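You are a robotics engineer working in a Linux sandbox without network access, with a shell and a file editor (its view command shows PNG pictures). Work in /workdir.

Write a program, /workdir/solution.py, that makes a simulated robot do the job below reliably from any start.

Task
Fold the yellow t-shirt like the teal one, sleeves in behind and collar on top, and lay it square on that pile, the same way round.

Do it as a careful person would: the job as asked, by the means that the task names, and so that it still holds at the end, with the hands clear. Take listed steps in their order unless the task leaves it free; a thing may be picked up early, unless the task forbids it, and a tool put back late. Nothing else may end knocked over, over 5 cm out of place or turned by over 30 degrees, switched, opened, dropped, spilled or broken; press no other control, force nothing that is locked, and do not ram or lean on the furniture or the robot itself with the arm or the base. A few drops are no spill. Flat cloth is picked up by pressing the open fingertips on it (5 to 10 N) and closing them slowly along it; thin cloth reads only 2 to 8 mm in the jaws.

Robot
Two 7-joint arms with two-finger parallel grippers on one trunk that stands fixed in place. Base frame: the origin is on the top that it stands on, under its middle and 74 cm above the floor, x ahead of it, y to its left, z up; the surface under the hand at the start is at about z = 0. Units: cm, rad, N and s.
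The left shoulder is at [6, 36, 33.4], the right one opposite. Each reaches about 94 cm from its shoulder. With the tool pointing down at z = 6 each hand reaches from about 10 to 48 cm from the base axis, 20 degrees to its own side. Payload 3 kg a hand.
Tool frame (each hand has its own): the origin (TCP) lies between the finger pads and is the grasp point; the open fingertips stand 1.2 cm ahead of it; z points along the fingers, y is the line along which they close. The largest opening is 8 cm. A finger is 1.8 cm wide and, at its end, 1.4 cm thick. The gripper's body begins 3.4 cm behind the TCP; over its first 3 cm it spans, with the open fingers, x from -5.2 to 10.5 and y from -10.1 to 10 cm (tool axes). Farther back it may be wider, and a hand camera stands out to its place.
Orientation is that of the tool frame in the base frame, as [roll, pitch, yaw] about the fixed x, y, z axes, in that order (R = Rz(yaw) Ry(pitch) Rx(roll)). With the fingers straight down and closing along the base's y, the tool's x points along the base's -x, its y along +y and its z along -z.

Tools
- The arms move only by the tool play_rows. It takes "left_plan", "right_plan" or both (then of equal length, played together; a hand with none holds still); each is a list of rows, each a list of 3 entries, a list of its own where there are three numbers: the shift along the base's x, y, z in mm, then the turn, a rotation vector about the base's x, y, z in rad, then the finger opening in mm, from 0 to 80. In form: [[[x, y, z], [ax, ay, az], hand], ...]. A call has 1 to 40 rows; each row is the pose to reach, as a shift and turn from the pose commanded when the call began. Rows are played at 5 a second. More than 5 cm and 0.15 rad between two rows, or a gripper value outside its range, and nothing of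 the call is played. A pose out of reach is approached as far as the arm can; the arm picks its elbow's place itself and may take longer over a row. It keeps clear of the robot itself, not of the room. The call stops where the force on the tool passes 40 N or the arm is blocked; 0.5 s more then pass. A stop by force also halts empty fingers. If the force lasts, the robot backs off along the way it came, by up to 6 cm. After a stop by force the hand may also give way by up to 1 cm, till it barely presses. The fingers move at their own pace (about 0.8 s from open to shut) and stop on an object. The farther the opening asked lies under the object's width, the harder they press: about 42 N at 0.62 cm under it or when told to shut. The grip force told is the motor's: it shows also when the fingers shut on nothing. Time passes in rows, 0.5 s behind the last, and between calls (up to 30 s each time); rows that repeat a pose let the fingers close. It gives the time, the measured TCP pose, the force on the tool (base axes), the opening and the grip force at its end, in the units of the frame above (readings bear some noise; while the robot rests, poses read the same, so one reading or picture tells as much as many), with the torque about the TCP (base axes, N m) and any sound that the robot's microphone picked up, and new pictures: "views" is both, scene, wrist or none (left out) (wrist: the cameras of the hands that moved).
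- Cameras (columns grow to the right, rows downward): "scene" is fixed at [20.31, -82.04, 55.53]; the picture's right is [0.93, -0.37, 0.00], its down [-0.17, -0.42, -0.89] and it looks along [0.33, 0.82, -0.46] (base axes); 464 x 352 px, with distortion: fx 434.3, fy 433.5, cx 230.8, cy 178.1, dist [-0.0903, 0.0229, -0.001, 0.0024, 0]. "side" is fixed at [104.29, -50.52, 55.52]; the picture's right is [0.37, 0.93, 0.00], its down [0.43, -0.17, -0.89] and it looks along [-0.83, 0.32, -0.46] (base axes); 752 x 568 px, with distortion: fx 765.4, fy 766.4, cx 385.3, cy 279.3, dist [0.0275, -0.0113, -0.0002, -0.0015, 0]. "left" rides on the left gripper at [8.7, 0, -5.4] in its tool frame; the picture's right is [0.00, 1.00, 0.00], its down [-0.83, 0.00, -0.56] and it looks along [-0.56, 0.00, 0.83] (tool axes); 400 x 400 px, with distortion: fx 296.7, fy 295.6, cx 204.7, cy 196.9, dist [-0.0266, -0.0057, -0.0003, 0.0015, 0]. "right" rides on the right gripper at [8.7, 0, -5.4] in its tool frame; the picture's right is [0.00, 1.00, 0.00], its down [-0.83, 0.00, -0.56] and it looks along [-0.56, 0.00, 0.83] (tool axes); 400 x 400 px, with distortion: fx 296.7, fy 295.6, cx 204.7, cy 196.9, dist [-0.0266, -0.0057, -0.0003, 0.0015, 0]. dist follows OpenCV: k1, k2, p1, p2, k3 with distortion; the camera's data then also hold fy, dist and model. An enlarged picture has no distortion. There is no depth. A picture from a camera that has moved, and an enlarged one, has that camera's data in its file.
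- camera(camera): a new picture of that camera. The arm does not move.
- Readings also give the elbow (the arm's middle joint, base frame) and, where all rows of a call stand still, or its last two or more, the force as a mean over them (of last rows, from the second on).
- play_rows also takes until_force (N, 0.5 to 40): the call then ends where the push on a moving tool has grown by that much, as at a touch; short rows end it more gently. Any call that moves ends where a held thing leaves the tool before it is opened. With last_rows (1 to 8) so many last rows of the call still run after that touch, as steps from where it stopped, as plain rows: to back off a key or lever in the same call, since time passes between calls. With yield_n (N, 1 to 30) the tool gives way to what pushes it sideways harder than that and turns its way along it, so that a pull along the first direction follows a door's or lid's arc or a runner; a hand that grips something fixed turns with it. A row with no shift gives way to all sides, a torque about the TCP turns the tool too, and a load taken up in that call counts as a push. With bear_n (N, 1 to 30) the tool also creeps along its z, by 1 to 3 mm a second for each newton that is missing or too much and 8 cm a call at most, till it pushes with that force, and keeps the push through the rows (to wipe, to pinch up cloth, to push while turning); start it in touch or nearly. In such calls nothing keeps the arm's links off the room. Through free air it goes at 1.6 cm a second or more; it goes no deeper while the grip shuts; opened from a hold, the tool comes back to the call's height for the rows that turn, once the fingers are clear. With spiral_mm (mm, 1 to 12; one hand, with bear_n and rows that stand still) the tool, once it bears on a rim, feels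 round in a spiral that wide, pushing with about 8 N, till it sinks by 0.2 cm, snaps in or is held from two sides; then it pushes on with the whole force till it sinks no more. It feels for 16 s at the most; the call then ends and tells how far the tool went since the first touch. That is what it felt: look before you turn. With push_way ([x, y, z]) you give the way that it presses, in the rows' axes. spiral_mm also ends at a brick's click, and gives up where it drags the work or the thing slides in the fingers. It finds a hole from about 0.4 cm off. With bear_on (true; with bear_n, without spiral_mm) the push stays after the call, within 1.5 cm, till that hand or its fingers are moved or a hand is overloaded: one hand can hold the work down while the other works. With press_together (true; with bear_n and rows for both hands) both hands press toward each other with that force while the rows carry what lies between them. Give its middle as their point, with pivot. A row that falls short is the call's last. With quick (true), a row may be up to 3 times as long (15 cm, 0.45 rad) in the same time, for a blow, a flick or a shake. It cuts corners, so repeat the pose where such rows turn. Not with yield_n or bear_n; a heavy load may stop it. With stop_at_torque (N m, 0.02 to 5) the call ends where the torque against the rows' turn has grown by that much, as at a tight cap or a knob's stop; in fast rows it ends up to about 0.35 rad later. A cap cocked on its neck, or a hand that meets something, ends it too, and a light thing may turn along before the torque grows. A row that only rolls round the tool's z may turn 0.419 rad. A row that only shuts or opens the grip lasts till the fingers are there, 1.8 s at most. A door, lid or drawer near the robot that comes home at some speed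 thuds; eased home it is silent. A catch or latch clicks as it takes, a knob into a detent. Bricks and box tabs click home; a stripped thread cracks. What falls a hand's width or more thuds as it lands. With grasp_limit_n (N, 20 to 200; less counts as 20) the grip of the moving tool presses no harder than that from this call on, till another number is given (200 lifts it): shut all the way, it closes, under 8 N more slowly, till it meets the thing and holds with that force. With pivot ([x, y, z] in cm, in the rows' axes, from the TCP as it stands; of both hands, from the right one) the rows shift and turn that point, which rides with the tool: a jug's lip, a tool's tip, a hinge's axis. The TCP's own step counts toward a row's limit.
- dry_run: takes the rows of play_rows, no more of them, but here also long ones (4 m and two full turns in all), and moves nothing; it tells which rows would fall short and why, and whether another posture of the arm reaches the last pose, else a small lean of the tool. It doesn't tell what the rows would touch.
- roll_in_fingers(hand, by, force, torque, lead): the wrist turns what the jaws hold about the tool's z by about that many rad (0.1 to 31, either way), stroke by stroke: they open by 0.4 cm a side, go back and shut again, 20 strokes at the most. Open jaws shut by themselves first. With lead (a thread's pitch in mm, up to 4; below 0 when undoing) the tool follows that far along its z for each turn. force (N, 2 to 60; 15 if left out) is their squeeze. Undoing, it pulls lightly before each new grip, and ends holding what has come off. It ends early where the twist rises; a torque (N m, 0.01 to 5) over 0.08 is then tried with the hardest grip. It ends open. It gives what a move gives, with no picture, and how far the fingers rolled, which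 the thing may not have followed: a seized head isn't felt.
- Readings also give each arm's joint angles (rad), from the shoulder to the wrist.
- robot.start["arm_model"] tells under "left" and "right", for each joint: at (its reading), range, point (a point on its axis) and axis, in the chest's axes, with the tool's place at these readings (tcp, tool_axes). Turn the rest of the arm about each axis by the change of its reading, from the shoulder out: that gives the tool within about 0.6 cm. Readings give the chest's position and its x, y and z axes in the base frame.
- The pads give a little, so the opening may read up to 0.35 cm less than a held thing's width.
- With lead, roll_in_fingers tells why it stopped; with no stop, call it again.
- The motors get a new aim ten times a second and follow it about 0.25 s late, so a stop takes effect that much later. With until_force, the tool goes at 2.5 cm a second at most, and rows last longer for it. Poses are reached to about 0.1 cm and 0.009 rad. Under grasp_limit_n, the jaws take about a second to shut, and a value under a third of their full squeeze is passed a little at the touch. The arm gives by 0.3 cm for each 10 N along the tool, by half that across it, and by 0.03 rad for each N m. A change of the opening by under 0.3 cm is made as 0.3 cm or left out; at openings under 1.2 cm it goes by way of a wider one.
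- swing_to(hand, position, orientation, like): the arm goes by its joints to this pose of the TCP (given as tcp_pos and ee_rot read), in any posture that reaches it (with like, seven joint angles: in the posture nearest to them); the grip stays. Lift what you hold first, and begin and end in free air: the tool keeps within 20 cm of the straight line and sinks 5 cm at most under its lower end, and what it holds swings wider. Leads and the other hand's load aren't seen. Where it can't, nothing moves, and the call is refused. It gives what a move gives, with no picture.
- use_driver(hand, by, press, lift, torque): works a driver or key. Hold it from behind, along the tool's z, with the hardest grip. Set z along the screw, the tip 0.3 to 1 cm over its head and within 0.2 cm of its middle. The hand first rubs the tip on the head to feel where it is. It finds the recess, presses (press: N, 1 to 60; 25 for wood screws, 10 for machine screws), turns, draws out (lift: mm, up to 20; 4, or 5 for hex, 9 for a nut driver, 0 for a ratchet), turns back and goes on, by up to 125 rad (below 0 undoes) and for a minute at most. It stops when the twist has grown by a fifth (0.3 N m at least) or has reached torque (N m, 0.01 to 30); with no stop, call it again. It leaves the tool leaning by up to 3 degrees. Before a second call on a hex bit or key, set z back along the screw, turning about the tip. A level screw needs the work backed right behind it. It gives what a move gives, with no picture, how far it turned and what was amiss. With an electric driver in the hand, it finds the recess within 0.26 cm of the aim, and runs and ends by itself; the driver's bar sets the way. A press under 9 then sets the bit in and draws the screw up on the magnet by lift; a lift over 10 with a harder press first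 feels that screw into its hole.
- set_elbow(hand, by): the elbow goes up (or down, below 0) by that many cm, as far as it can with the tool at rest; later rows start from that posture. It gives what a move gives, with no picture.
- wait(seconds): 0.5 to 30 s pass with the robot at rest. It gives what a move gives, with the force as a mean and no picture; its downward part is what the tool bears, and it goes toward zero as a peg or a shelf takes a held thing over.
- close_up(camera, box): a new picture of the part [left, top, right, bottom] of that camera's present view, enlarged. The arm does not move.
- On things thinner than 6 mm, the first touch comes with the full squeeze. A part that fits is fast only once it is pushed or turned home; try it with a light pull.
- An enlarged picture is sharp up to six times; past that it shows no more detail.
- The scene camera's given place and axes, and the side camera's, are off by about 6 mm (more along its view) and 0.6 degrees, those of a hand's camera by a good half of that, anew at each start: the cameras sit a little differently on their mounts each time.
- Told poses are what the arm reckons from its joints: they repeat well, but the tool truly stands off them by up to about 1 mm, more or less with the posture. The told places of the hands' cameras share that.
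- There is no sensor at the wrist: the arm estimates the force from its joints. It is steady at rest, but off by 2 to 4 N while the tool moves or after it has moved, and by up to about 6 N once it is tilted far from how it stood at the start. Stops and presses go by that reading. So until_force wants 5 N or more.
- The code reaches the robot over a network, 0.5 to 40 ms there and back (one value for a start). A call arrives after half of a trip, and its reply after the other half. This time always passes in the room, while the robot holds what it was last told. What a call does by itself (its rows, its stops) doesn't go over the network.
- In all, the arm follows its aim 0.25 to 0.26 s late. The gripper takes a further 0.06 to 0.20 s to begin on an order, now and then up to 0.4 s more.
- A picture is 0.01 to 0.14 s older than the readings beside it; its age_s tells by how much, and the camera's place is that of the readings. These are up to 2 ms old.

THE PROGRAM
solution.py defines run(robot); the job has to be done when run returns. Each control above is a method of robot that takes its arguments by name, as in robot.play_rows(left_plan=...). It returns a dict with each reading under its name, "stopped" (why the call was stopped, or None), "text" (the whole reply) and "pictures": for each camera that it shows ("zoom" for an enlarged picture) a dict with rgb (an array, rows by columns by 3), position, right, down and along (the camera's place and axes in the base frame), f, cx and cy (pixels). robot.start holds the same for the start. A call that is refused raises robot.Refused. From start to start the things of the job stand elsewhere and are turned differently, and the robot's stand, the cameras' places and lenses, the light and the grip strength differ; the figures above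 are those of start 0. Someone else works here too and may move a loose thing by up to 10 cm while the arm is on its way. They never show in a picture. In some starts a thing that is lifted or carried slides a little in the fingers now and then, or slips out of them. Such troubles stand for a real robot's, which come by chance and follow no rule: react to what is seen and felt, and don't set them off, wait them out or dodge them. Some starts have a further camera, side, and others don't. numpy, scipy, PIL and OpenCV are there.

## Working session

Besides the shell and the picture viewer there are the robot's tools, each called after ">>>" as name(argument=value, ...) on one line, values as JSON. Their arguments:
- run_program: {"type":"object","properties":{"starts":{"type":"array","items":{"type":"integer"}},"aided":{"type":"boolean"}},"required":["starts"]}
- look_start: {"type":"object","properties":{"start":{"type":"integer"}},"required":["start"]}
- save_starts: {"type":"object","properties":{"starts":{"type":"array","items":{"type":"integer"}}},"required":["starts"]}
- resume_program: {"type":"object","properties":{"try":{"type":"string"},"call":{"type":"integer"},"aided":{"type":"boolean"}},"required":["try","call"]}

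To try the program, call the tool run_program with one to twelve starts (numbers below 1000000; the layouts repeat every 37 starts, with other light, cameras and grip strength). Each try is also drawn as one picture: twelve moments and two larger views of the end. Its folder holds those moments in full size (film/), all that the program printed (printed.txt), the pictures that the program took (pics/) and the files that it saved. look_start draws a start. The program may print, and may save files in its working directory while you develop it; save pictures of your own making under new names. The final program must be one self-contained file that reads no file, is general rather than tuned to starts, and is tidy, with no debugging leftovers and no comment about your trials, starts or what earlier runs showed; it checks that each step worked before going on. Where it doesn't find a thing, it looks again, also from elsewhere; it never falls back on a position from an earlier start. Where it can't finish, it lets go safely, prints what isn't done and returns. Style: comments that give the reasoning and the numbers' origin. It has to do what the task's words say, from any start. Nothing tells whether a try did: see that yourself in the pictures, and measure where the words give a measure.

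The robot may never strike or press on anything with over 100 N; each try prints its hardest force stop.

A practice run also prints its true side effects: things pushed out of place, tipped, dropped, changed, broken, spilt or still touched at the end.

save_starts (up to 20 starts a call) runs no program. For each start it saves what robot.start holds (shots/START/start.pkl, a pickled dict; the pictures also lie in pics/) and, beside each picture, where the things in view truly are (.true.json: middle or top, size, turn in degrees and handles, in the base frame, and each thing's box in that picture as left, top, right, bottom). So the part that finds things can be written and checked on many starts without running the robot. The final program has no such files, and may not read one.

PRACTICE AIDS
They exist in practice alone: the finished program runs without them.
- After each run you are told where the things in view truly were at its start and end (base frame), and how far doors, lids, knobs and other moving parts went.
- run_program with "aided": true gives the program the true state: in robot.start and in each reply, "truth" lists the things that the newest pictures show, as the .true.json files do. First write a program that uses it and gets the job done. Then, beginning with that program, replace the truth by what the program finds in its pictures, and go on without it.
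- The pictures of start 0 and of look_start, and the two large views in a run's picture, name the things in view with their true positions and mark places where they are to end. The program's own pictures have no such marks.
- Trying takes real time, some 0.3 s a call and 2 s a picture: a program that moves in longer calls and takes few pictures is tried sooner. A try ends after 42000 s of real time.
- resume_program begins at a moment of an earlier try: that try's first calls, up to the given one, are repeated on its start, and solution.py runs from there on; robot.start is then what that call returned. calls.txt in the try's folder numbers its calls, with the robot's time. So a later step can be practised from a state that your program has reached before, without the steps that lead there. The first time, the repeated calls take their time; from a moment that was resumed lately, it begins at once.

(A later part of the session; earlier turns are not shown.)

```bash
cd /workdir && cat dev/e_see.py dev/f_moves.py
```

```text
def is_print(rgb, saturation=0.3):
    h, s, v = hsv(rgb)
    return ((h < 20) | (h > 345) | ((h > 74) & (h < 150))) & (s > saturation) & (v > 0.1)


def is_shirt(rgb):
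    return is_yellow(rgb) | is_print(rgb, 0.55)


def unhidden(pic):
    v, u = np.indices(pic['rgb'].shape[:2])
    return ((v - pic['cy']) / pic['f'] < 0.24) | (abs(u - pic['cx']) / pic['f'] < 0.3)


def signed_distance(mask):
    return np.where(mask, ndimage.distance_transform_edt(mask) - 0.5, 0.5 - ndimage.distance_transform_edt(~mask))


class Shape:
    def __init__(self, pics, centre, z, test=is_shirt):
        self.grid = grid = Grid(centre, 45, 0.25)
        self.pics, self.z = pics, z(grid.xy) if callable(z) else np.full((grid.n, grid.n), z)
        depths = []
        for pic in pics:
            vote = grid.sample(pic, np.where(test(pic['rgb']), 1, -1) * unhidden(pic), self.z)
            seen = abs(vote) > 1e-3
            if (vote > 0).any():
                nearest = ndimage.distance_transform_edt(~seen, return_distances=False, return_indices=True)
                blob = ndimage.binary_fill_holes(ndimage.binary_opening(vote[tuple(nearest)] > 0, iterations=2))
                depths.append(np.where(ndimage.binary_closing(seen), signed_distance(blob) * grid.step, np.nan))
        low, high = (how.reduce(depths + [np.full_like(self.z, np.nan)]) for how in (np.fmin, np.fmax))
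        both = np.nan_to_num(low + np.minimum(high - low, 0.8) / 2, nan=-1)
        self.mask = ndimage.binary_fill_holes(largest(ndimage.gaussian_filter(both, 1) > 0))
        self.points = grid.xy[self.mask]
        self.area = len(self.points) * grid.step ** 2
        self.depth = signed_distance(self.mask) * grid.step
        self.printed = ((self.depth > 2) & (sum(grid.sample(p, is_print(p['rgb']), self.z) for p in pics) > 0.5)).sum() * grid.step ** 2
        self.outline = np.zeros((0, 2))
        if self.area:
            ring = max(cv2.findContours(self.mask.astype(np.uint8), cv2.RETR_EXTERNAL, cv2.CHAIN_APPROX_NONE)[0], key=len)
            ring = ndimage.gaussian_filter1d(grid.origin + grid.step * ring[:, 0, ::-1], 1.0, axis=0, mode='wrap')
            self.outline = along_edges(ring if cv2.contourArea(ring.astype(np.float32), True) > 0 else ring[::-1], 0.25)

    def inside(self, xy):
        return self.grid.read(self.depth, np.asarray(xy, float))

    def raised(self, xy):
        return np.concatenate([xy, self.grid.read(self.z, xy)[..., None]], -1)

    def extent(self, frame, axis, ats, way):
        local = frame.local(self.points)
        return np.array([way * (way * local[abs(local[:, 1 - axis] - at) < 0.4, axis]).max(initial=-99) for at in ats])

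    def tip(self, near, way, reach, room, inset=1.15):
        points = self.grid.xy[(self.depth > inset) & (length(self.grid.xy - near) < reach)]
        points = points[room.footing(points) > 1]
        return points[np.argmax(points @ way)] if len(points) else None

    def change(self, pic, spot):
        near = Grid(spot, 7, 0.5)
        rows = np.indices(pic['rgb'].shape[:2])[0]
        vote = near.sample(pic, np.where(is_shirt(pic['rgb']), 1, -1) * ((rows - pic['cy']) / pic['f'] < 0.22), self.raised(near.xy)[..., 2])
        depth = self.inside(near.xy)
        gone, come = (((sign * depth > 1.5) & (sign * vote < -0.5)).mean() for sign in (1, -1))
        LOG('   still', gone, come)
        return max(gone, come / 2)

    def lobes(self):
        core = self.depth > min(4.5, 0.8 * self.depth.max())
        beyond, nearest = ndimage.distance_transform_edt(~core, return_indices=True)
        beyond = beyond * self.grid.step * (self.depth > 1.1)
        found = []
        for _ in range(6):
            index = np.unravel_index(beyond.argmax(), beyond.shape)
            spot = self.grid.xy[index]
            found.append((beyond[index], spot, bearing(self.grid.xy[tuple(nearest[:, index[0], index[1]])] - spot)))
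            beyond[length(self.grid.xy - spot) < 6] = 0
        return found

    def corners(self):
        ring, found = self.outline, []
        arm = np.arange(6, 45)
        for i in range(len(ring)):
            lines = []
            for part in (ring[(i + arm) % len(ring)], ring[(i - arm) % len(ring)]):
                middle = part.mean(0)
                spread, axes = np.linalg.eigh(np.cov((part - middle).T))
                lines.append((middle, axes[:, 1] * np.sign(axes[:, 1] @ (middle - ring[i])), np.sqrt(abs(spread[0]))))
            (p, u, rough_u), (q, v, rough_v) = lines
            angle = np.arccos(np.clip(u @ v, -1, 1))
            if not 0.95 < angle < 2.0 or self.inside(ring[i] + 3 * (u + v)) < 1:
                continue
            apex = p + u * np.linalg.solve(np.c_[u, -v], q - p)[0]
            found.append(Corner(rough_u + rough_v + 0.3 * length(apex - ring[i]) + 0.6 * abs(angle - 1.5), apex, (u, v)))
        best = []
        for corner in sorted(found, key=lambda c: c.flaw):
            if all(length(corner.apex - other.apex) > 6 for other in best):
                best.append(corner)
        return best


Corner = collections.namedtuple('Corner', 'flaw apex edges')
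PILE_OUTLINE = along_edges(mirrored(np.array([(0, 10.3), (3, 10.5), (5, 11.1), (6.6, 9.9), (8.7, 9.1), (9.2, 8), (9, -2), (8.7, -9), (7.7, -10.7), (0, -11.4)])))
OUTLINE = along_edges(mirrored(HALF_OUTLINE), 0.6)
FLAT_SIDE = OUTLINE[OUTLINE[:, 0] > -6.5]
TOP_EDGE = FLAT_SIDE[(FLAT_SIDE[:, 1] > -8) | (FLAT_SIDE[:, 0] > 19)]
COLLAR = OUTLINE[(abs(OUTLINE[:, 0]) < 8.3) & (OUTLINE[:, 1] > -5)]
NECKLINE = along_edges(np.array([(-2, -6.8), (0, -7.2), (2, -6.8), (3.7, -5.7), (5, -4)]), 0.3)


def misfit(misses):
    return float(np.sqrt(np.mean(np.minimum(np.square(misses), 1.44))))


def fit(shape, points, frame):
    def misses(p):
        depth = shape.inside(Frame(p[:2], p[2] / 20, frame.sign)(points))
        return depth - np.clip(np.median(depth), -0.7, 0.7)
    found = optimize.least_squares(misses, [*frame.origin, 20 * frame.angle], loss='cauchy', f_scale=0.6, max_nfev=40)
    return misfit(found.fun), Frame(found.x[:2], found.x[2] / 20, frame.sign)


def find_folded(shape):
    middle, _, degrees = cv2.minAreaRect(shape.outline.astype(np.float32))
    return sorted((fit(shape, PILE_OUTLINE, Frame(middle, np.radians(degrees + 90 * k))) for k in range(4)), key=lambda f: f[0])


def find_pile(pics, near):
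    shape = Shape(pics, near, PILE_TOP - 0.4, is_teal)
    return find_folded(shape)[0] if shape.area > 300 else (np.inf, None)


def find_tops(shape):
    ring, found = shape.outline, []
    cuff, collar = HALF_OUTLINE[7], HALF_OUTLINE[3]
    for sign in (1, -1):
        other = np.roll(ring, -93 * sign, 0)
        angles = np.pi / 2 + bearing(other - ring) - bearing((collar - cuff) * [sign, 1])
        frames = [Frame(p - Frame((0, 0), a, sign)((cuff + collar) / 2), a, sign) for p, a in zip((ring + other)[::2] / 2, angles[::2])]
        rough = np.minimum(abs(shape.inside([f(TOP_EDGE) for f in frames])), 2.5).mean(1)
        minima = np.flatnonzero(rough == ndimage.minimum_filter1d(rough, 11, mode='wrap'))
        for i in minima[np.argsort(rough[minima])[:3]]:
            flaw, frame = fit(shape, TOP_EDGE, frames[i])
            collar_flaw, own = fit(shape, COLLAR, frame)
            if flaw < 0.37:
                found.append((flaw, frame))
            elif flaw < 0.56 and collar_flaw < 0.23 and length(own.origin - frame.origin) < 2:
                found.append((flaw, own))
    return sorted(found, key=lambda f: f[0])


def neckline_contrast(shape, frame):
    normal = direction(np.gradient(NECKLINE, axis=0)) @ [[0, 1], [-1, 0]]
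    shifts = patch(np.arange(-1.2, 1.3, 0.2), np.arange(-1, 1.1, 0.2))[:, None]
    best = 0
    for pic in shape.pics:
        light = np.log(cv2.GaussianBlur(pic['rgb'].astype(np.float32).sum(-1), (0, 0), 0.6) + 1)
        outer, seam, inner = (cv2.remap(light, *project(pic, shape.raised(frame(NECKLINE + shifts + d * normal))), cv2.INTER_LINEAR) for d in (-0.55, 0, 0.55))
        dark = ndimage.uniform_filter1d(np.minimum(outer, inner) - seam, 5, axis=1)
        best = max(best, np.percentile(dark, 30, axis=1).max())
    return best


def face_up(shape, frame):
    return shape.printed > 1.5 or neckline_contrast(shape, frame) > 0.025


def hem_frame(corner, across, along):
    sign = np.sign(wrap(bearing(across) - bearing(along)))
    turned = Frame((0, 0), bearing(along + unit(bearing(across) - sign * np.pi / 2)), sign)
    return Frame(corner.apex - turned(HALF_OUTLINE[10]), turned.angle, sign)


def find_flat_sides(shape, corners):
    for corner in corners:
        for across, along in itertools.permutations(corner.edges):
            hem = hem_frame(corner, across, along)
            fits = [fit(shape, COLLAR, Frame(hem([x, 0]), hem.angle, hem.sign)) for x in (-3, 0, 3)]
            for flaw, collar in sorted(fits, key=lambda f: f[0]):
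                x, y = hem.local(collar.origin)
                LOG('   flat?', corner.apex, flaw, x, y, wrap(collar.angle - hem.angle)) if abs(x) < 8 and abs(y) < 8 else None
                if flaw < 0.3 and -4 < x < 2.5 and abs(y) < 3 and abs(wrap(collar.angle - hem.angle)) < 0.3:
                    yield flaw + 0.1 * abs(x), collar, hem
                    break


def squared(shape, heading):
    middle, _, degrees = cv2.minAreaRect(shape.outline.astype(np.float32))
    frame = Frame(middle, min(np.radians(degrees + 90 * np.arange(4)), key=lambda a: abs(wrap(a - heading))))
    reach = np.ptp(frame.local(shape.outline)[:, 1]) / 2
    ys = np.linspace(2.5 - reach, reach - 5, 10)
    slope, shift = np.polyfit(ys, (shape.extent(frame, 0, ys, 1) + shape.extent(frame, 0, ys, -1)) / 2, 1)
    return Frame(frame([shift, 0]), frame.angle - np.arctan(slope))


class Setback(Exception):
    pass


class NoWay(Setback):
    pass


def at_speed(stops, speed):
    return [dict(stop, speed=speed) for stop in stops]


def spaced(stop, more):
    return {h: shifted(stop[h], more / 2 * direction((stop[h] - stop[OTHER[h]])[:2])) for h in HANDS}


def carried(grips, tracks):
    t = np.array([0.08, 0.35, 0.7, 1])
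    start, end = np.array([grips[h] for h in HANDS]), np.array([tracks[h][0] for h in HANDS])
    across = [(left - right)[:2] for left, right in (start, end)]
    turns = [np.pi / 2 + wrap(bearing(d) - np.pi / 2) for d in across]
    half = min(length(start[0] - start[1]), length(across[1])) / 2 * unit(turns[0] + t * (turns[1] - turns[0]))
    middle = (np.outer(1 - t, start.mean(0)) + np.outer(t, end.mean(0)))[:, :2]
    z = np.maximum(end[0, 2] * np.array([0.42, 0.8, 1, 1]), start[:, 2].max())
    return {h: np.vstack([grips[h], np.c_[middle + SIDE[h] * half, z], tracks[h]]) for h in HANDS}


class Worker:
    def __init__(self, robot):
        self.arms = Arms(robot)
        self.holding = set()
        self.room = None
        self.empty_pinches = self.alarms = 0
        self.dice = np.random.default_rng(0)

    def move(self, *stops, **options):
        if not self.arms.move(*stops, **options):
            raise Setback(self.arms.reading['stopped'] or 'an arm fell short')
        if any(self.arms.width(h) < 0.08 for h in self.holding):
            raise Setback('the cloth slipped out of the fingers')

    def swing(self, goal):
        todo = list(goal)
        for _ in range(2):
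            todo = [h for h in todo if not self.arms.swing(h, goal[h])]
        if todo and len(goal) == 2:
            first, second = todo[0], OTHER[todo[0]]
            if any(self.arms.swing(second, p) for p in PARKED[second]):
                todo = [h for h in (first, second) if not self.arms.swing(h, goal[h])]
        return todo

    def look(self, target):
        for ahead, apart in ((15, 27), (22, 32), (12, 38)):
            if not self.swing({h: camera_pose(np.array([0.5 * target[0] + ahead, 0.6 * target[1] + apart * SIDE[h], 56]), target) for h in HANDS}):
                break
        return [self.arms.picture(h) for h in HANDS]

    def watch(self, hand, target, height):
        offsets = np.vstack([[0, 0], *(r * unit(np.arange(6) * np.pi / 3) for r in (11, 22))])
        eyes = np.array([(*(target + offset), height) for offset in offsets for _ in range(5)])
        poses = np.array([camera_pose(eye, target, middle_yaw(hand, target) + 0.9 * (k % 5 - 2)) for k, eye in enumerate(eyes)])
        spheres, cost = self.room.arm_cost(hand, poses)
        theirs = links(OTHER[hand], self.arms.now(OTHER[hand]))[0]
        seen = np.c_[target + np.vstack([[0, 0], 13 * unit(np.arange(6) * np.pi / 3)]), np.zeros(7)]
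        sight = np.linspace(eyes[:, None], seen, 8).transpose(1, 0, 2, 3).reshape(len(eyes), -1, 1, 3)
        cost += worry(gaps(spheres, theirs) - 2) + 0.5 * worry((length(sight - theirs) - RADII).min((1, 2)) / 2)
        cost += 0.015 * length(eyes[:, :2] - target) + 0.03 * abs(poses[:, 3] - self.arms.now(hand)[3])
        if not any(self.arms.swing(hand, p) for p in poses[np.argsort(cost)[:8]]):
            raise NoWay('no way to a place to look from')
        return [self.arms.picture(hand)]

    def first_clash(self, stops):
        steps, ends = self.arms.steps(stops)
        poses = {h: np.array([step.get(h, self.arms.now(h)) for step in steps]) for h in HANDS}
        meet = gaps(*(links(h, poses[h])[0] for h in HANDS), first=11) < 0
        for hands, bad in [(HANDS, meet)] + [([h], self.room.headroom(poses[h]) < 0) for h in steps[0]]:
            if bad[2:].any():
                LOG('   clash', hands, 'stop', int(np.searchsorted(ends, 2 + bad[2:].argmax())))
                return hands, int(np.searchsorted(ends, 2 + bad[2:].argmax()))
        return None

    def ready_poses(self, plan, variety):
        offsets = np.vstack([[0, 0], *(r * unit(np.arange(6) * np.pi / 3) for r in (4, 8))])
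        poses, spheres, costs = {}, {}, {}
        for h, first in plan.stops[0].items():
            above = [shifted(backed(first, up), offset) for up in (17, 24) for offset in offsets]
            poses[h] = np.array([self.arms.now(h)] if h in self.holding else above if h in plan.pinching else [first])
            spheres[h], cost = self.room.arm_cost(h, poses[h])
            costs[h] = (cost + worry(links(h, poses[h])[1] - 23) + worry(length(poses[h][:, :2]) - 16)
                        + 0.03 * length(poses[h][:, :3] - first[:3]) + variety * self.dice.random(len(cost)))
        total = costs['left'][:, None] + costs['right'] + worry((gaps(spheres['left'][:, None], spheres['right']) - 3) / 2)
        return {h: poses[h][k] for h, k in zip(HANDS, np.unravel_index(total.argmin(), total.shape)) if h not in self.holding}

    def approach(self, plans, opening):
        swings = 0
        for attempt in range(60):
            plan = min(plans, key=lambda p: p.cost)
            ready, miss = self.ready_poses(plan, 0.15 * swings), None
            if attempt % 12 == 11 or any(length((self.arms.now(h) - p)[:3]) > 13 or abs((self.arms.now(h) - p)[3]) > 1.1 for h, p in ready.items()):
                swings += 1
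                if swings > 8:
                    break
                refused = self.swing(ready)
                miss = refused and (refused, 0)
            stops = [{h: stop[h] for h in plan.moving} for stop in plan.stops]
            hover = {h: backed(p, 9, opening) if h in plan.pinching else p for h, p in stops[0].items()}
            miss = miss or self.first_clash([hover, *stops]) or self.arms.first_miss([hover, *stops])
            if not miss:
                LOG('plan cost', plan.cost, 'extra', plan.extra, 'tries', attempt, 'swings', swings)
                return plan, hover, stops
            for hand, other_plan in itertools.product(miss[0], plans):
                other_plan.shun(hand, [plan.stops[max(miss[1] - back, 0)][hand] for back in (1, 2)])
        raise NoWay('the arms have no way for the next step')

    def take(self, shape, plans, opening=30, thickness=0.0):
        if not plans:
            raise NoWay('no place to take the cloth to')
        plan, hover, stops = self.approach(plans, opening)
        if plan.pinching:
            self.move(hover, views='wrist')
            moved = any(shape.change(self.arms.reading['pictures'][h], stops[0][h][:2]) > 0.15 * (1 + self.alarms) for h in plan.pinching)
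            self.alarms = self.alarms + 1 if moved else 0
            if moved:
                raise Setback('the shirt has been moved')
            low = {h: shifted(changed(p, grip=opening), [0, 0, 0.12 + thickness + 0.5 * length(p[4:6])]) for h, p in stops[0].items() if h in plan.pinching}
            shut = {h: changed(p, grip=0) for h, p in low.items()}
            self.move({h: backed(p, 2.5) for h, p in low.items()}, dict(low, speed=6))
            self.arms.move(low, low, shut, shut, bear_n=7, push_way=[0, 0, -1])
            self.holding |= set(plan.pinching)
            self.empty_pinches = self.empty_pinches + 1 if any(self.arms.width(h) < 0.14 for h in low) else 0
            if self.empty_pinches:
                raise Setback('a pinch caught nothing')
        return stops[1:], plan.note

    def release(self, hands, opening=32):
        self.holding -= set(hands)
        if hands:
            opened = {h: changed(self.arms.now(h), grip=opening) for h in hands}
            self.arms.move(opened, {h: backed(p, 4) for h, p in opened.items()}, {h: backed(p, 12, 80) for h, p in opened.items()})

    def carry_and_lay(self, stops, feel=0.0, speeds=(23, 22, 11)):
        if feel:
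            self.move(*at_speed(stops[:4], speeds[0]))
            self.arms.move(dict(spaced(stops[4], feel), speed=2.5), until_force=6)
            lacking = length((stops[4]['left'] - stops[4]['right'])[:2]) + feel - length((self.arms.now('left') - self.arms.now('right'))[:2])
            LOG('stretch lacking', lacking)
            stops = [spaced(stop, -max(lacking, 0)) for stop in stops]
        else:
            self.move(*at_speed([*stops[:3], stops[4]], speeds[0]))
        LOG.shot(self.arms, 'HANG', 'scene')
        self.move(*at_speed(stops[5:7], speeds[1]), *at_speed(stops[7:], speeds[2]))
        let_go = [self.arms.now(h)[:2] for h in HANDS]
        self.release(HANDS)
        return let_go
```

```bash
cd /workdir && cat dev/g_job.py dev/x9.py dev/x8.py
```

```text
class Job(Worker):
    def __init__(self, robot):
        super().__init__(robot)
        self.stage, self.centre, self.heading, self.berth = 'open', None, 0.0, None
        self.known_sites, self.let_go, self.lays = {}, [], []
        self.shakes = self.slides = 0

    def sites(self, kind, hand):
        if (kind, hand) not in self.known_sites:
            if kind == 'side':
                lays = side_lays(hand, self.room)
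            elif kind in ('shoulders', 'hem'):
                lays = end_lays(hand, kind, {(h, site.frame.sign): site for h in HANDS for site in self.sites('side', h)[::-1]})
            else:
                lays = dict(cone=cone_lays, wide=wide_lays)[kind](hand)
            self.known_sites[kind, hand] = find_sites(self.room, lays, dict(cone=10, side=50).get(kind, 20))
            LOG('sites', kind, hand, [round(float(s.total), 1) for s in self.known_sites[kind, hand][:3]])
        return self.known_sites[kind, hand]

    def survey(self):
        self.swing({h: camera_pose(np.array([33, 24 * SIDE[h], 72]), [40, 24 * SIDE[h]]) for h in HANDS})
        pics = [self.arms.picture(h) for h in HANDS]
        LOG.truth(LOG.last, 'SURVEY')
        pile = min((find_pile([pic], (35, 28 * SIDE[h])) for h, pic in zip(HANDS, pics)), key=lambda f: f[0])[1]
        self.room = Room(*find_table(pics), pile)
        LOG('room', self.room.edges, pile.origin, round(np.degrees(pile.angle)))
        shape = max((Shape(pics, (35, y), self.cloth_height) for y in (-20, 25)), key=lambda s: s.area)
        self.centre = shape.points.mean(0)
        return shape

    def cloth_height(self, xy):
        return self.room.height(xy) + dict(strip=1.0, packet=1.7, landed=1.5).get(self.stage, 0.5)

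    def watch_pile(self, target):
        hand = pile_hand(self.room)
        self.swing({OTHER[hand]: PARKED[OTHER[hand]][0]})
        return self.watch(hand, target, 46)

    def see_shirt(self):
        for _ in range(2):
            shape = Shape((self.watch_pile if self.stage == 'landed' else self.look)(self.centre), self.centre, self.cloth_height)
            LOG.truth(LOG.last, 'LOOK ' + self.stage)
            if shape.area < 100:
                return self.survey()
            before, self.centre = self.centre, shape.points.mean(0)
            if length(self.centre - before) < 15:
                break
        LOG('area', round(shape.area), 'print', shape.printed)
        return shape

    def inset(self, usual):
        return usual + 0.4 * min(self.empty_pinches, 3)

    def carry_plan(self, grips, tracks, cost, note, **options):
        tracks = carried(grips, tracks)
        cost += 0.3 * worry(self.room.off_robot(swept({h: track[1:5] for h, track in tracks.items()})).min())
        cost += 0.003 * length(tracks['left'][4] - tracks['left'][1])
        return Plan(self.room, facing(tracks), [h for h in HANDS if h not in self.holding], cost, note, **options)

    def lay_plans(self, options):
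        options = [(grips, tracks, site, cost, note) for grips, tracks, site, cost, note in options
                   if direction(grips['left'] - grips['right'])[1] > -0.75 and min(self.room.footing(grips[h][:2]) for h in HANDS if h not in self.holding) > 0.7]
        options.sort(key=lambda o: o[2].total + o[3] + min(reach_cost(o[0]) / 2, 5))
        return [self.carry_plan(grips, {h: self.room.over_pile(site.frame(track)) for h, track in tracks.items()}, site.cost + cost, (site, note), twist_cost=0.4)
                for grips, tracks, site, cost, note in options[:30]]

    def shake_out(self, shape, spot, heading, by_hem=False):
        plans = []
        for holder in self.holding or HANDS:
            sleeve_hand = OTHER[holder] if by_hem else holder
            later = min([site.total for site in self.sites('wide', sleeve_hand)] + [20])
            for site in self.sites('cone', holder)[:6]:
                high, low = site.frame(site.lay.tracks[holder][:2])
                middle = [middle_yaw(holder, xy) for xy in (spot, high)]
                h0, h1 = middle + wrap(np.array([heading, site.frame.angle + np.pi]) - middle)
                track = [(*spot, h0), (*(spot + 0.15 * (high - spot))[:2], max(24, spot[2]), h0), (*(spot + high)[:2] / 2, 50, (h0 + h1) / 2),
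                         (*high[:2], 55, h1), (*low, h1)]
                plans.append(Plan(self.room, {holder: track}, {holder} - self.holding, site.cost + 0.5 * later, (site.frame, sleeve_hand),
                                  (0,) if self.holding else TWISTS[:5] + (np.pi,)))
        stops, (frame, sleeve_hand) = self.take(shape, plans, 28, 0.2)
        self.stage, self.centre, self.let_go = 'open', frame([0, 15]), []
        self.shakes, self.lays = self.shakes + 1, []
        self.move(*stops)

        holder, = self.holding
        held = self.arms.now(holder)[:3]
        shape = Shape(self.watch(OTHER[holder], frame([0, 6]), 40), frame([0, 6]), self.cloth_height)
        LOG.truth(LOG.last, 'WATCH cone')
        points = shape.grid.xy[shape.depth > self.inset(1.0)]
        points = points[(length(points - frame([0, 4])) < 20) & (self.room.footing(points) > 1)]
        if not len(points):
            raise Setback('the trailing tip is out of reach')
        grips = {holder: held, OTHER[holder]: self.room.spot(points[length(points - held[:2]).argmax()])}
        stops, (site, _) = self.take(shape, self.lay_plans((grips, site.lay.tracks, site, 0, None) for site in self.sites('wide', sleeve_hand)))
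        LOG('WIDE', site.frame.origin, round(np.degrees(site.frame.angle)), site.frame.sign, 'sleeve hand', sleeve_hand, 'laycost', site.lay.cost)
        self.centre = site.frame([0, -15])
        self.let_go = self.carry_and_lay(stops, feel=2.0)

    def shoulder_grip(self, shape, top, x):
        return self.room.spot(top([x, np.clip(shape.extent(top, 1, [x], 1)[0], -5.5, -1) - self.inset(1.3)]))

    def side_options(self, grips, points, top, up, cost):
        for hand in HANDS:
            for site in self.sites('side', hand):
                flips = site.frame.sign != top.sign
                further = 1 if up != flips else 0 if flips else 2
                yield pair(hand, *grips), pair(hand, *side_tracks(site.lay.drag, points)), site, cost + 1.5 * further, not further

    def lay_on_side(self, shape, tops, corners):
        options, rough = [], False
        for flaw, collar, hem in find_flat_sides(shape, corners):
            grips = self.shoulder_grip(shape, collar, GRIP_LINE), self.room.spot(hem([GRIP_LINE, -43 + self.inset(1.3)]))
            LOG('  side', collar.sign, 'chord', length(grips[0] - grips[1]), 'inside', shape.inside(grips[0][:2]), 'up', face_up(shape, collar))
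            if shape.inside(grips[0][:2]) > 0.8:
                points = SHOULDER, SHOULDER - [0, length(grips[0] - grips[1]) + STRETCH]
                options += self.side_options(grips, points, collar, face_up(shape, collar), 2 * flaw)
        if ROUGH and not options and not self.lays:
            for flaw, top in tops[:1]:
                near = [tip for tip in self.let_go if length(tip - top([16.3, -43])) < 15]
                hem = shape.tip(near[0], top.axes[0] - top.axes[1], 7, self.room, self.inset(1.15)) if near else None
                if hem is not None and face_up(shape, top):
                    points, rough = (SHOULDER, (15, SHOULDER[1] - 37.3)), True
                    options += [o for o in self.side_options((self.shoulder_grip(shape, top, GRIP_LINE), self.room.spot(hem)), points, top, True, 0) if o[-1]]
        stops, (site, last) = self.take(shape, self.lay_plans(options))
        self.berth, self.centre, self.stage = site.frame, site.frame([-3, -20]), 'side' if last else 'open'
        self.lays.append('side')
        LOG('SIDE berth', site.frame([0, -21.5]), round(np.degrees(site.frame.angle)), site.frame.sign, 'drag', site.lay.drag, 'rough', rough, 'last', last)
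        self.carry_and_lay(stops, feel=0.8 if rough else 0)

    def end_options(self, kind, grips, up):
        half = (length((grips[0] - grips[1])[:2]) + STRETCH) / 2
        for hand, flips in itertools.product(HANDS, (False, True)):
            for site in self.sites(kind, hand):
                yield pair(hand, *grips[::-1 if flips else 1]), pair(hand, *end_tracks(kind, half, site.lay.drag)), site, 1.5 * (up == flips), flips

    def lay_by_end(self, shape, kind, options):
        stops, (site, flips) = self.take(shape, self.lay_plans(options if self.lays[-1:] != [kind] else []))
        self.centre = site.frame([0, -21])
        self.lays.append(kind)
        LOG('END LAY', kind, self.centre, round(np.degrees(site.frame.angle)), 'drag', site.lay.drag, 'flips', flips)
        self.carry_and_lay(stops)

    def lay_by_hem(self, shape, tops, corners):
        options = []
        for a, b in itertools.permutations(corners, 2):
            frame = Frame(b.apex, bearing(a.apex - b.apex) + np.pi / 2)
            if abs(length(a.apex - b.apex) - 32) < 3.5 and all(frame.axes[1] @ sum(c.edges) > 0.7 and abs(c.edges @ frame.axes[0]).max() > 0.95 for c in (a, b)):
                options += self.end_options('hem', [self.room.spot(c.apex + self.inset(1.3) * sum(c.edges)) for c in (a, b)], shape.printed > 15)
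        self.lay_by_end(shape, 'hem', options)

    def lay_by_shoulders(self, shape, tops, corners):
        options = []
        for _, top in tops[:1]:
            top = Frame(top.origin, top.angle)
            xs = np.arange(SHOULDER_X, 7, -0.5)
            seam = np.interp(xs, *HALF_OUTLINE[:8].T)
            flat = [xs[(shape.inside(top(np.c_[way * (xs + 1), seam - 1.8])) > 0.3) & (shape.extent(top, 1, way * xs, 1) < seam + 2.5)] * way for way in (1, -1)]
            LOG('  shoulders', [x[:1] for x in flat], 'up', face_up(shape, top))
            if all(len(x) for x in flat):
                options += self.end_options('shoulders', [self.shoulder_grip(shape, top, x[0]) for x in flat], face_up(shape, top))
        self.lay_by_end(shape, 'shoulders', options)

    def open_out(self, shape):
        tops = find_tops(shape)
        corners = [c for c in shape.corners() if c.flaw < 0.8 and shape.area > 550 and all(length(c.apex - top(CUFF)) > 11 for _, top in tops)]
        LOG('tops', [(round(f, 2), t.sign) for f, t in tops], 'corners', [(round(float(c.flaw), 2), c.apex.round(1).tolist()) for c in shape.corners()[:4]])
        for lay in (self.lay_on_side, self.lay_by_hem, self.lay_by_shoulders) if len(self.lays) < 7 else ():
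            try:
                return lay(shape, tops, corners)
            except NoWay as why:
                LOG('NoWay', lay.__name__, why)
        lobes = shape.lobes()
        if not self.shakes:
            lobes = sorted((lobe for lobe in lobes[1:] if lobe[0] > 0.8 * lobes[1][0]), key=lambda lobe: length(lobe[1] - lobes[0][1])) + lobes
        grips = [(top(CUFF), bearing(top([0, -25]) - top(CUFF)), False) for flaw, top in tops if flaw < 0.37]
        grips += [(c.apex + self.inset(1.3) * sum(c.edges), bearing(sum(c.edges)), True) for c in corners]
        grips += [(spot + self.inset(0) * unit(heading), heading, False) for _, spot, heading in lobes]
        for spot, heading, by_hem in [grip for grip in grips if self.room.footing(grip[0]) > 1.2][:4]:
            try:
                LOG('CONE', spot, 'by hem', by_hem)
                return self.shake_out(shape, self.room.spot(spot), heading, by_hem)
            except NoWay:
                if self.holding:
                    raise
        raise Setback('no part of the shirt is in reach')

    def fold(self, shape, tracks, opening, thickness, speed):
        stops, _ = self.take(shape, [Plan(self.room, facing(pair(hand, *tracks)), twist_cost=0.3) for hand in HANDS], opening, thickness)
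        self.move(*at_speed(stops, speed))
        self.release(HANDS)

    def fold_far_side(self, shape):
        far = [top for flaw, top in find_tops(shape) if top.sign != self.berth.sign and flaw < 0.45]
        if not far or face_up(shape, far[0]):
            return False
        flaw, frame = fit(shape, FLAT_SIDE, far[0])
        near = -shape.extent(frame, 0, np.arange(-39, -5, 3), -1)
        bottom = shape.extent(frame, 1, np.arange(-6, 14, 3), -1)
        cuff = shape.tip(far[0](CUFF), frame.axes[0] + 0.25 * frame.axes[1], 3.5, self.room, self.inset(0.9))
        hem = shape.tip(frame(HEM_CORNER), frame.axes[0] - frame.axes[1], 6, self.room, self.inset(1.0))
        worst = max(flaw / 0.5, abs(near - FOLD).max() / 2.0, abs(bottom + 43).max() / 2)
        LOG('half-laid flaw', flaw, 'worst', worst, 'near', near.round(1), 'bottom', bottom.round(1), 'far', shape.extent(frame, 0, np.arange(-39, -20, 3), 1).round(1))
        if cuff is None or hem is None or worst > 1 + 0.2 * (self.lays.count('side') - 1):
            return False
        tracks = []
        for spot, edge, end_z in ((cuff, near[-4:].mean(), 3.5), (hem, near[:4].mean(), 3.0)):
            (x, y), z = frame.local(spot), self.room.spot(spot)[2]
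            fold = FOLD + 0.7 + 0.6 * (FOLD - edge)
            tracks.append(frame(arc((x, y), (2 * fold - x - 0.5 * (z - 1.5), y), z, end_z)))
        self.fold(shape, tracks, 28, 0, 14)
        self.stage, self.centre, self.heading = 'strip', frame([0, -21]), frame.angle
        return True

    def fold_in_half(self, shape):
        frame = squared(shape, self.heading)
        frame = Frame(frame([0, shape.extent(frame, 1, [0], 1)[0] + 1.3]), frame.angle)
        flaw, collar = fit(shape, COLLAR, frame)
        edges = np.array([way * shape.extent(frame, 0, np.arange(-40, -5, 3), way) for way in (1, -1)])
        bottom = shape.extent(frame, 1, (1, -1) * (edges[:, 0] - 1.8), -1)
        LOG('strip collar', flaw, frame.local(collar.origin), wrap(collar.angle - frame.angle), 'edges', edges.round(1), 'bottom', bottom)
        if flaw > 0.4 or abs(frame.local(collar.origin)[0]) > 2 or abs(edges - FOLD).max() > 2.5 or abs(bottom + 43).max() > 4:
            return False
        tracks = []
        for way, edge, y in zip((1, -1), edges[:, 0], bottom + self.inset(1.1)):
            track = arc((way * (edge - self.inset(0.8)), y), (way * (edges[:, 0].mean() - 0.8), -48.6 - y), 1.5, 4.2)
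            tracks.append(frame(track + np.outer([0, 1, 1, 1, 0.6], [way * SPREAD, 0, 0])))
        self.fold(shape, tracks, 36, 0.15, 16)
        self.stage, self.centre = 'packet', frame([0, -11])
        return True

    def measure_packet(self, shape):
        frame = squared(shape, self.heading)
        local = frame.local(shape.outline)
        size = np.ptp(local, axis=0)
        frame = Frame(frame([0, local[:, 1].min() + size[1] / 2]), frame.angle)
        ys = np.linspace(2.5 - size[1] / 2, size[1] / 2 - 4.5, 7)
        LOG('packet size', size, 'right', shape.extent(frame, 0, ys, 1).round(1), 'left', shape.extent(frame, 0, ys, -1).round(1),
            'fold', shape.extent(frame, 1, np.arange(-7.5, 8, 2.5), -1).round(1), 'top', shape.extent(frame, 1, np.arange(-7.5, 8, 2.5), 1).round(1))
        return (frame, size) if abs(size - 2 * PILE_HALF[::-1]).max() < 4.5 else (None, size)

    def transfer(self, shape):
        frame, size = self.measure_packet(shape)
        if not frame:
            return False
        flaw, pile = find_pile(self.watch_pile(self.room.pile.origin), self.room.pile.origin)
        LOG.truth(LOG.last, 'WATCH pile')
        LOG('pile', flaw, pile and (pile.origin.round(1), round(np.degrees(pile.angle), 1)))
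        pile = self.room.pile = pile if flaw < 0.5 else self.room.pile
        y = shape.extent(frame, 1, [-6.5, 6.5], -1).mean() + self.inset(1.3)
        xs = np.array([shape.extent(frame, 0, [y + 1], way)[0] - way * self.inset(1.0) for way in (1, -1)])
        grips = pair(corner_hand(self.room), *(self.room.spot(frame([x, y])) for x in xs))
        plans = [self.carry_plan(grips, landing(self.room, (xs[0] - xs[1] + SPREAD) / 2, y, size[1] / 2 - y, short), 0.2 * short, short, twist_cost=0.5)
                 for short in (0, *range(9, 22, 2))]
        stops, short = self.take(shape, plans, 38, 0.5)
        LOG('TRANSFER', short)
        self.stage, self.centre, self.heading, self.slides = 'landed', pile([0, short]), pile.angle, 0
        self.carry_and_lay(stops, speeds=(17, 14, 10))
        return True

    def square_up(self, shape):
        frame, size = self.measure_packet(shape)
        if not frame:
            return False
        pile = self.room.pile
        off, turn = pile.local(frame.origin), wrap(frame.angle - pile.angle)
        LOG('LANDED off', off, 'turn', np.degrees(turn))
        if abs(off[0]) < 1.4 and off[1] < 1.4 or self.slides >= 2:
            self.stage = 'done'
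            return True
        axis = int(off[1] > abs(off[0]))
        way = -np.sign(off[axis])
        grip = np.eye(2)[axis] * (shape.extent(frame, axis, [0], way)[0] - way * self.inset(1.3))
        start, end = self.room.spot(frame(grip)), pile(grip)
        yaw = pile.angle + axis * np.pi / 2 + turn * np.array([1, 1, 0.5, 0, 0])
        track = np.c_[start[:2] + np.outer([0, 0.08, 0.5, 0.95, 1], end - start[:2]), [start[2], *PILE_TOP + np.array([DRAG_Z, DRAG_Z, DRAG_Z, 2.4])], yaw]
        hand = pile_hand(self.room)
        stops, _ = self.take(shape, [Plan(self.room, {hand: track}, [hand], twists=(0, np.pi), twist_cost=0,
                                          leans=[(t, 0) for t in (0, 0.25, -0.25, 0.5, -0.5)] + [(0, -0.3), (0, -0.5)])], 38, 0.5)
        LOG('SLIDE', axis, way)
        self.centre, self.slides = pile.origin, self.slides + 1
        self.move(*at_speed(stops, 8))
        self.release([hand], 38)
        return True

    def recover(self):
        self.holding = {h for h in self.holding if self.arms.width(h) > 0.08}
        high = [h for h in self.holding if self.arms.now(h)[2] > 12]
        keeper = max(high, key=lambda h: self.room.free(self.arms.now(h)[:2]), default=None)
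        self.release([h for h in HANDS if h != keeper and self.arms.grip[h] < 50])
        if keeper:
            now = self.arms.now(keeper)
            self.shake_out(None, now[:3], now[3])

    def run(self):
        shape = self.survey()
        steps = dict(side=self.fold_far_side, strip=self.fold_in_half, packet=self.transfer, landed=self.square_up)
        setbacks = 0
        while self.arms.reading['time_s'] < TIME[self.stage] and setbacks < 8:
            try:
                if shape is None:
                    self.recover()
                elif self.stage == 'open' or not steps[self.stage](shape):
                    self.stage = 'open'
                    if self.arms.reading['time_s'] > TIME['open']:
                        break
                    self.open_out(shape)
                if self.stage == 'done':
                    return
                shape = self.see_shirt()
            except Setback as why:
                LOG('SETBACK', why)
                setbacks, shape = setbacks + 1, None
        self.release(list(self.holding))


def run(robot):
    global ROUGH, STRETCH, SHOULDER_X, SPREAD, DRAG_Z, TIME
    k = STARTS.index(START) if START in STARTS else START
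    ROUGH = k < 3
    STRETCH = 0.7
    SHOULDER_X = (12.5, 11, 9.5)[k % 3]
    SPREAD = (0.3, 0.8)[k % 2]
    DRAG_Z = (2.6, 3.4)[k // 2 % 2]
    TIME = dict(open=230, side=270, strip=300, packet=330, landed=380)
    LOG('variant', ROUGH, SHOULDER_X, SPREAD, DRAG_Z)
    try:
        Job(robot).run()
    except Exception:
        import traceback
        LOG('FAILED', traceback.format_exc()[-900:])


STARTS = [3, 4, 12, 0, 9, 11, 21, 30, 15, 1, 5, 8]


def push(job, by, leans, xs=(0, 2)):
    room = job.room; hand = pile_hand(room); way = np.sign(by); edge = -way * PILE_HALF[0]
    plans = []
    for x in xs:
        for t, r in leans:
            z = 2.2 + 4 * abs(r)
            track = np.c_[room.pile([(x, y, z) for y in (edge - 3.5 * way, edge + by - 0.9 * way, edge + by - 3 * way)]), [room.pile.angle] * 3]
            plans.append(Plan(room, {hand: track}, [hand], 0.1 * x, (x, t, r), (0,), 0, [(t, r)]))
    plan, hover, stops = job.approach(plans, 80)
    LOG('PUSH', by, plan.note)
    stops = [{hand: changed(s[hand], grip=80)} for s in stops]
    job.arms.move(hover, dict(stops[0], speed=12), views='wrist')
    job.arms.move(dict(stops[1], speed=7), views='wrist')
    job.arms.move(stops[2], {hand: shifted(stops[2][hand], [0, 0, 10])})
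    expect = room.pile([0, by])
    flaw, pile = find_pile(job.watch(hand, expect, 46), expect)
    LOG.truth(LOG.last, 'WATCH pile')
    LOG('pile', flaw, 'moved', room.pile.local(pile.origin), 'turned', np.degrees(wrap(pile.angle - room.pile.angle)))
    room.pile = pile


def run(robot):
    try:
        job = Job(robot); job.survey(); a = job.arms
        if START in (2, 13):
            job.swing({'left': np.array([29, 5.9, 18, -2.3, -0.2, -0.2, 0]), 'right': np.array([11.6, -14.6, 17.8, 0.9, -0.2, -0.2, 0]) + (START == 13) * np.array([3, 0, 0, 0, 0.2, 0.2, 0])})
            l0, r0 = np.array([23.7, -1.3, 15, -2.3, -0.2, -0.2, 0]), np.array([13.7, -13, 15, 0.9, 0, 0, 0])
            if START == 13: l0[4:6] = 0
            for d in range(0, 36, 5):
                a.move({'left': shifted(l0, d * unit(-0.7)), 'right': shifted(r0, d * unit(-0.7))})
            return
        hand = pile_hand(job.room)
        job.swing({OTHER[hand]: PARKED[OTHER[hand]][0]})
        flaw, job.room.pile = find_pile(job.watch(hand, job.room.pile.origin, 46), job.room.pile.origin)
        LOG.truth(LOG.last, 'WATCH pile')
        by = 9 if START in (35, 12) else 11
        push(job, by, [(0, 0)] if START % 2 == 0 else [(0, 0), (0, -0.15), (0, -0.3)])
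        push(job, -by, [(-0.5, 0)], (0,))
    except Exception:
        import traceback
        LOG('FAILED', traceback.format_exc()[-900:])
```

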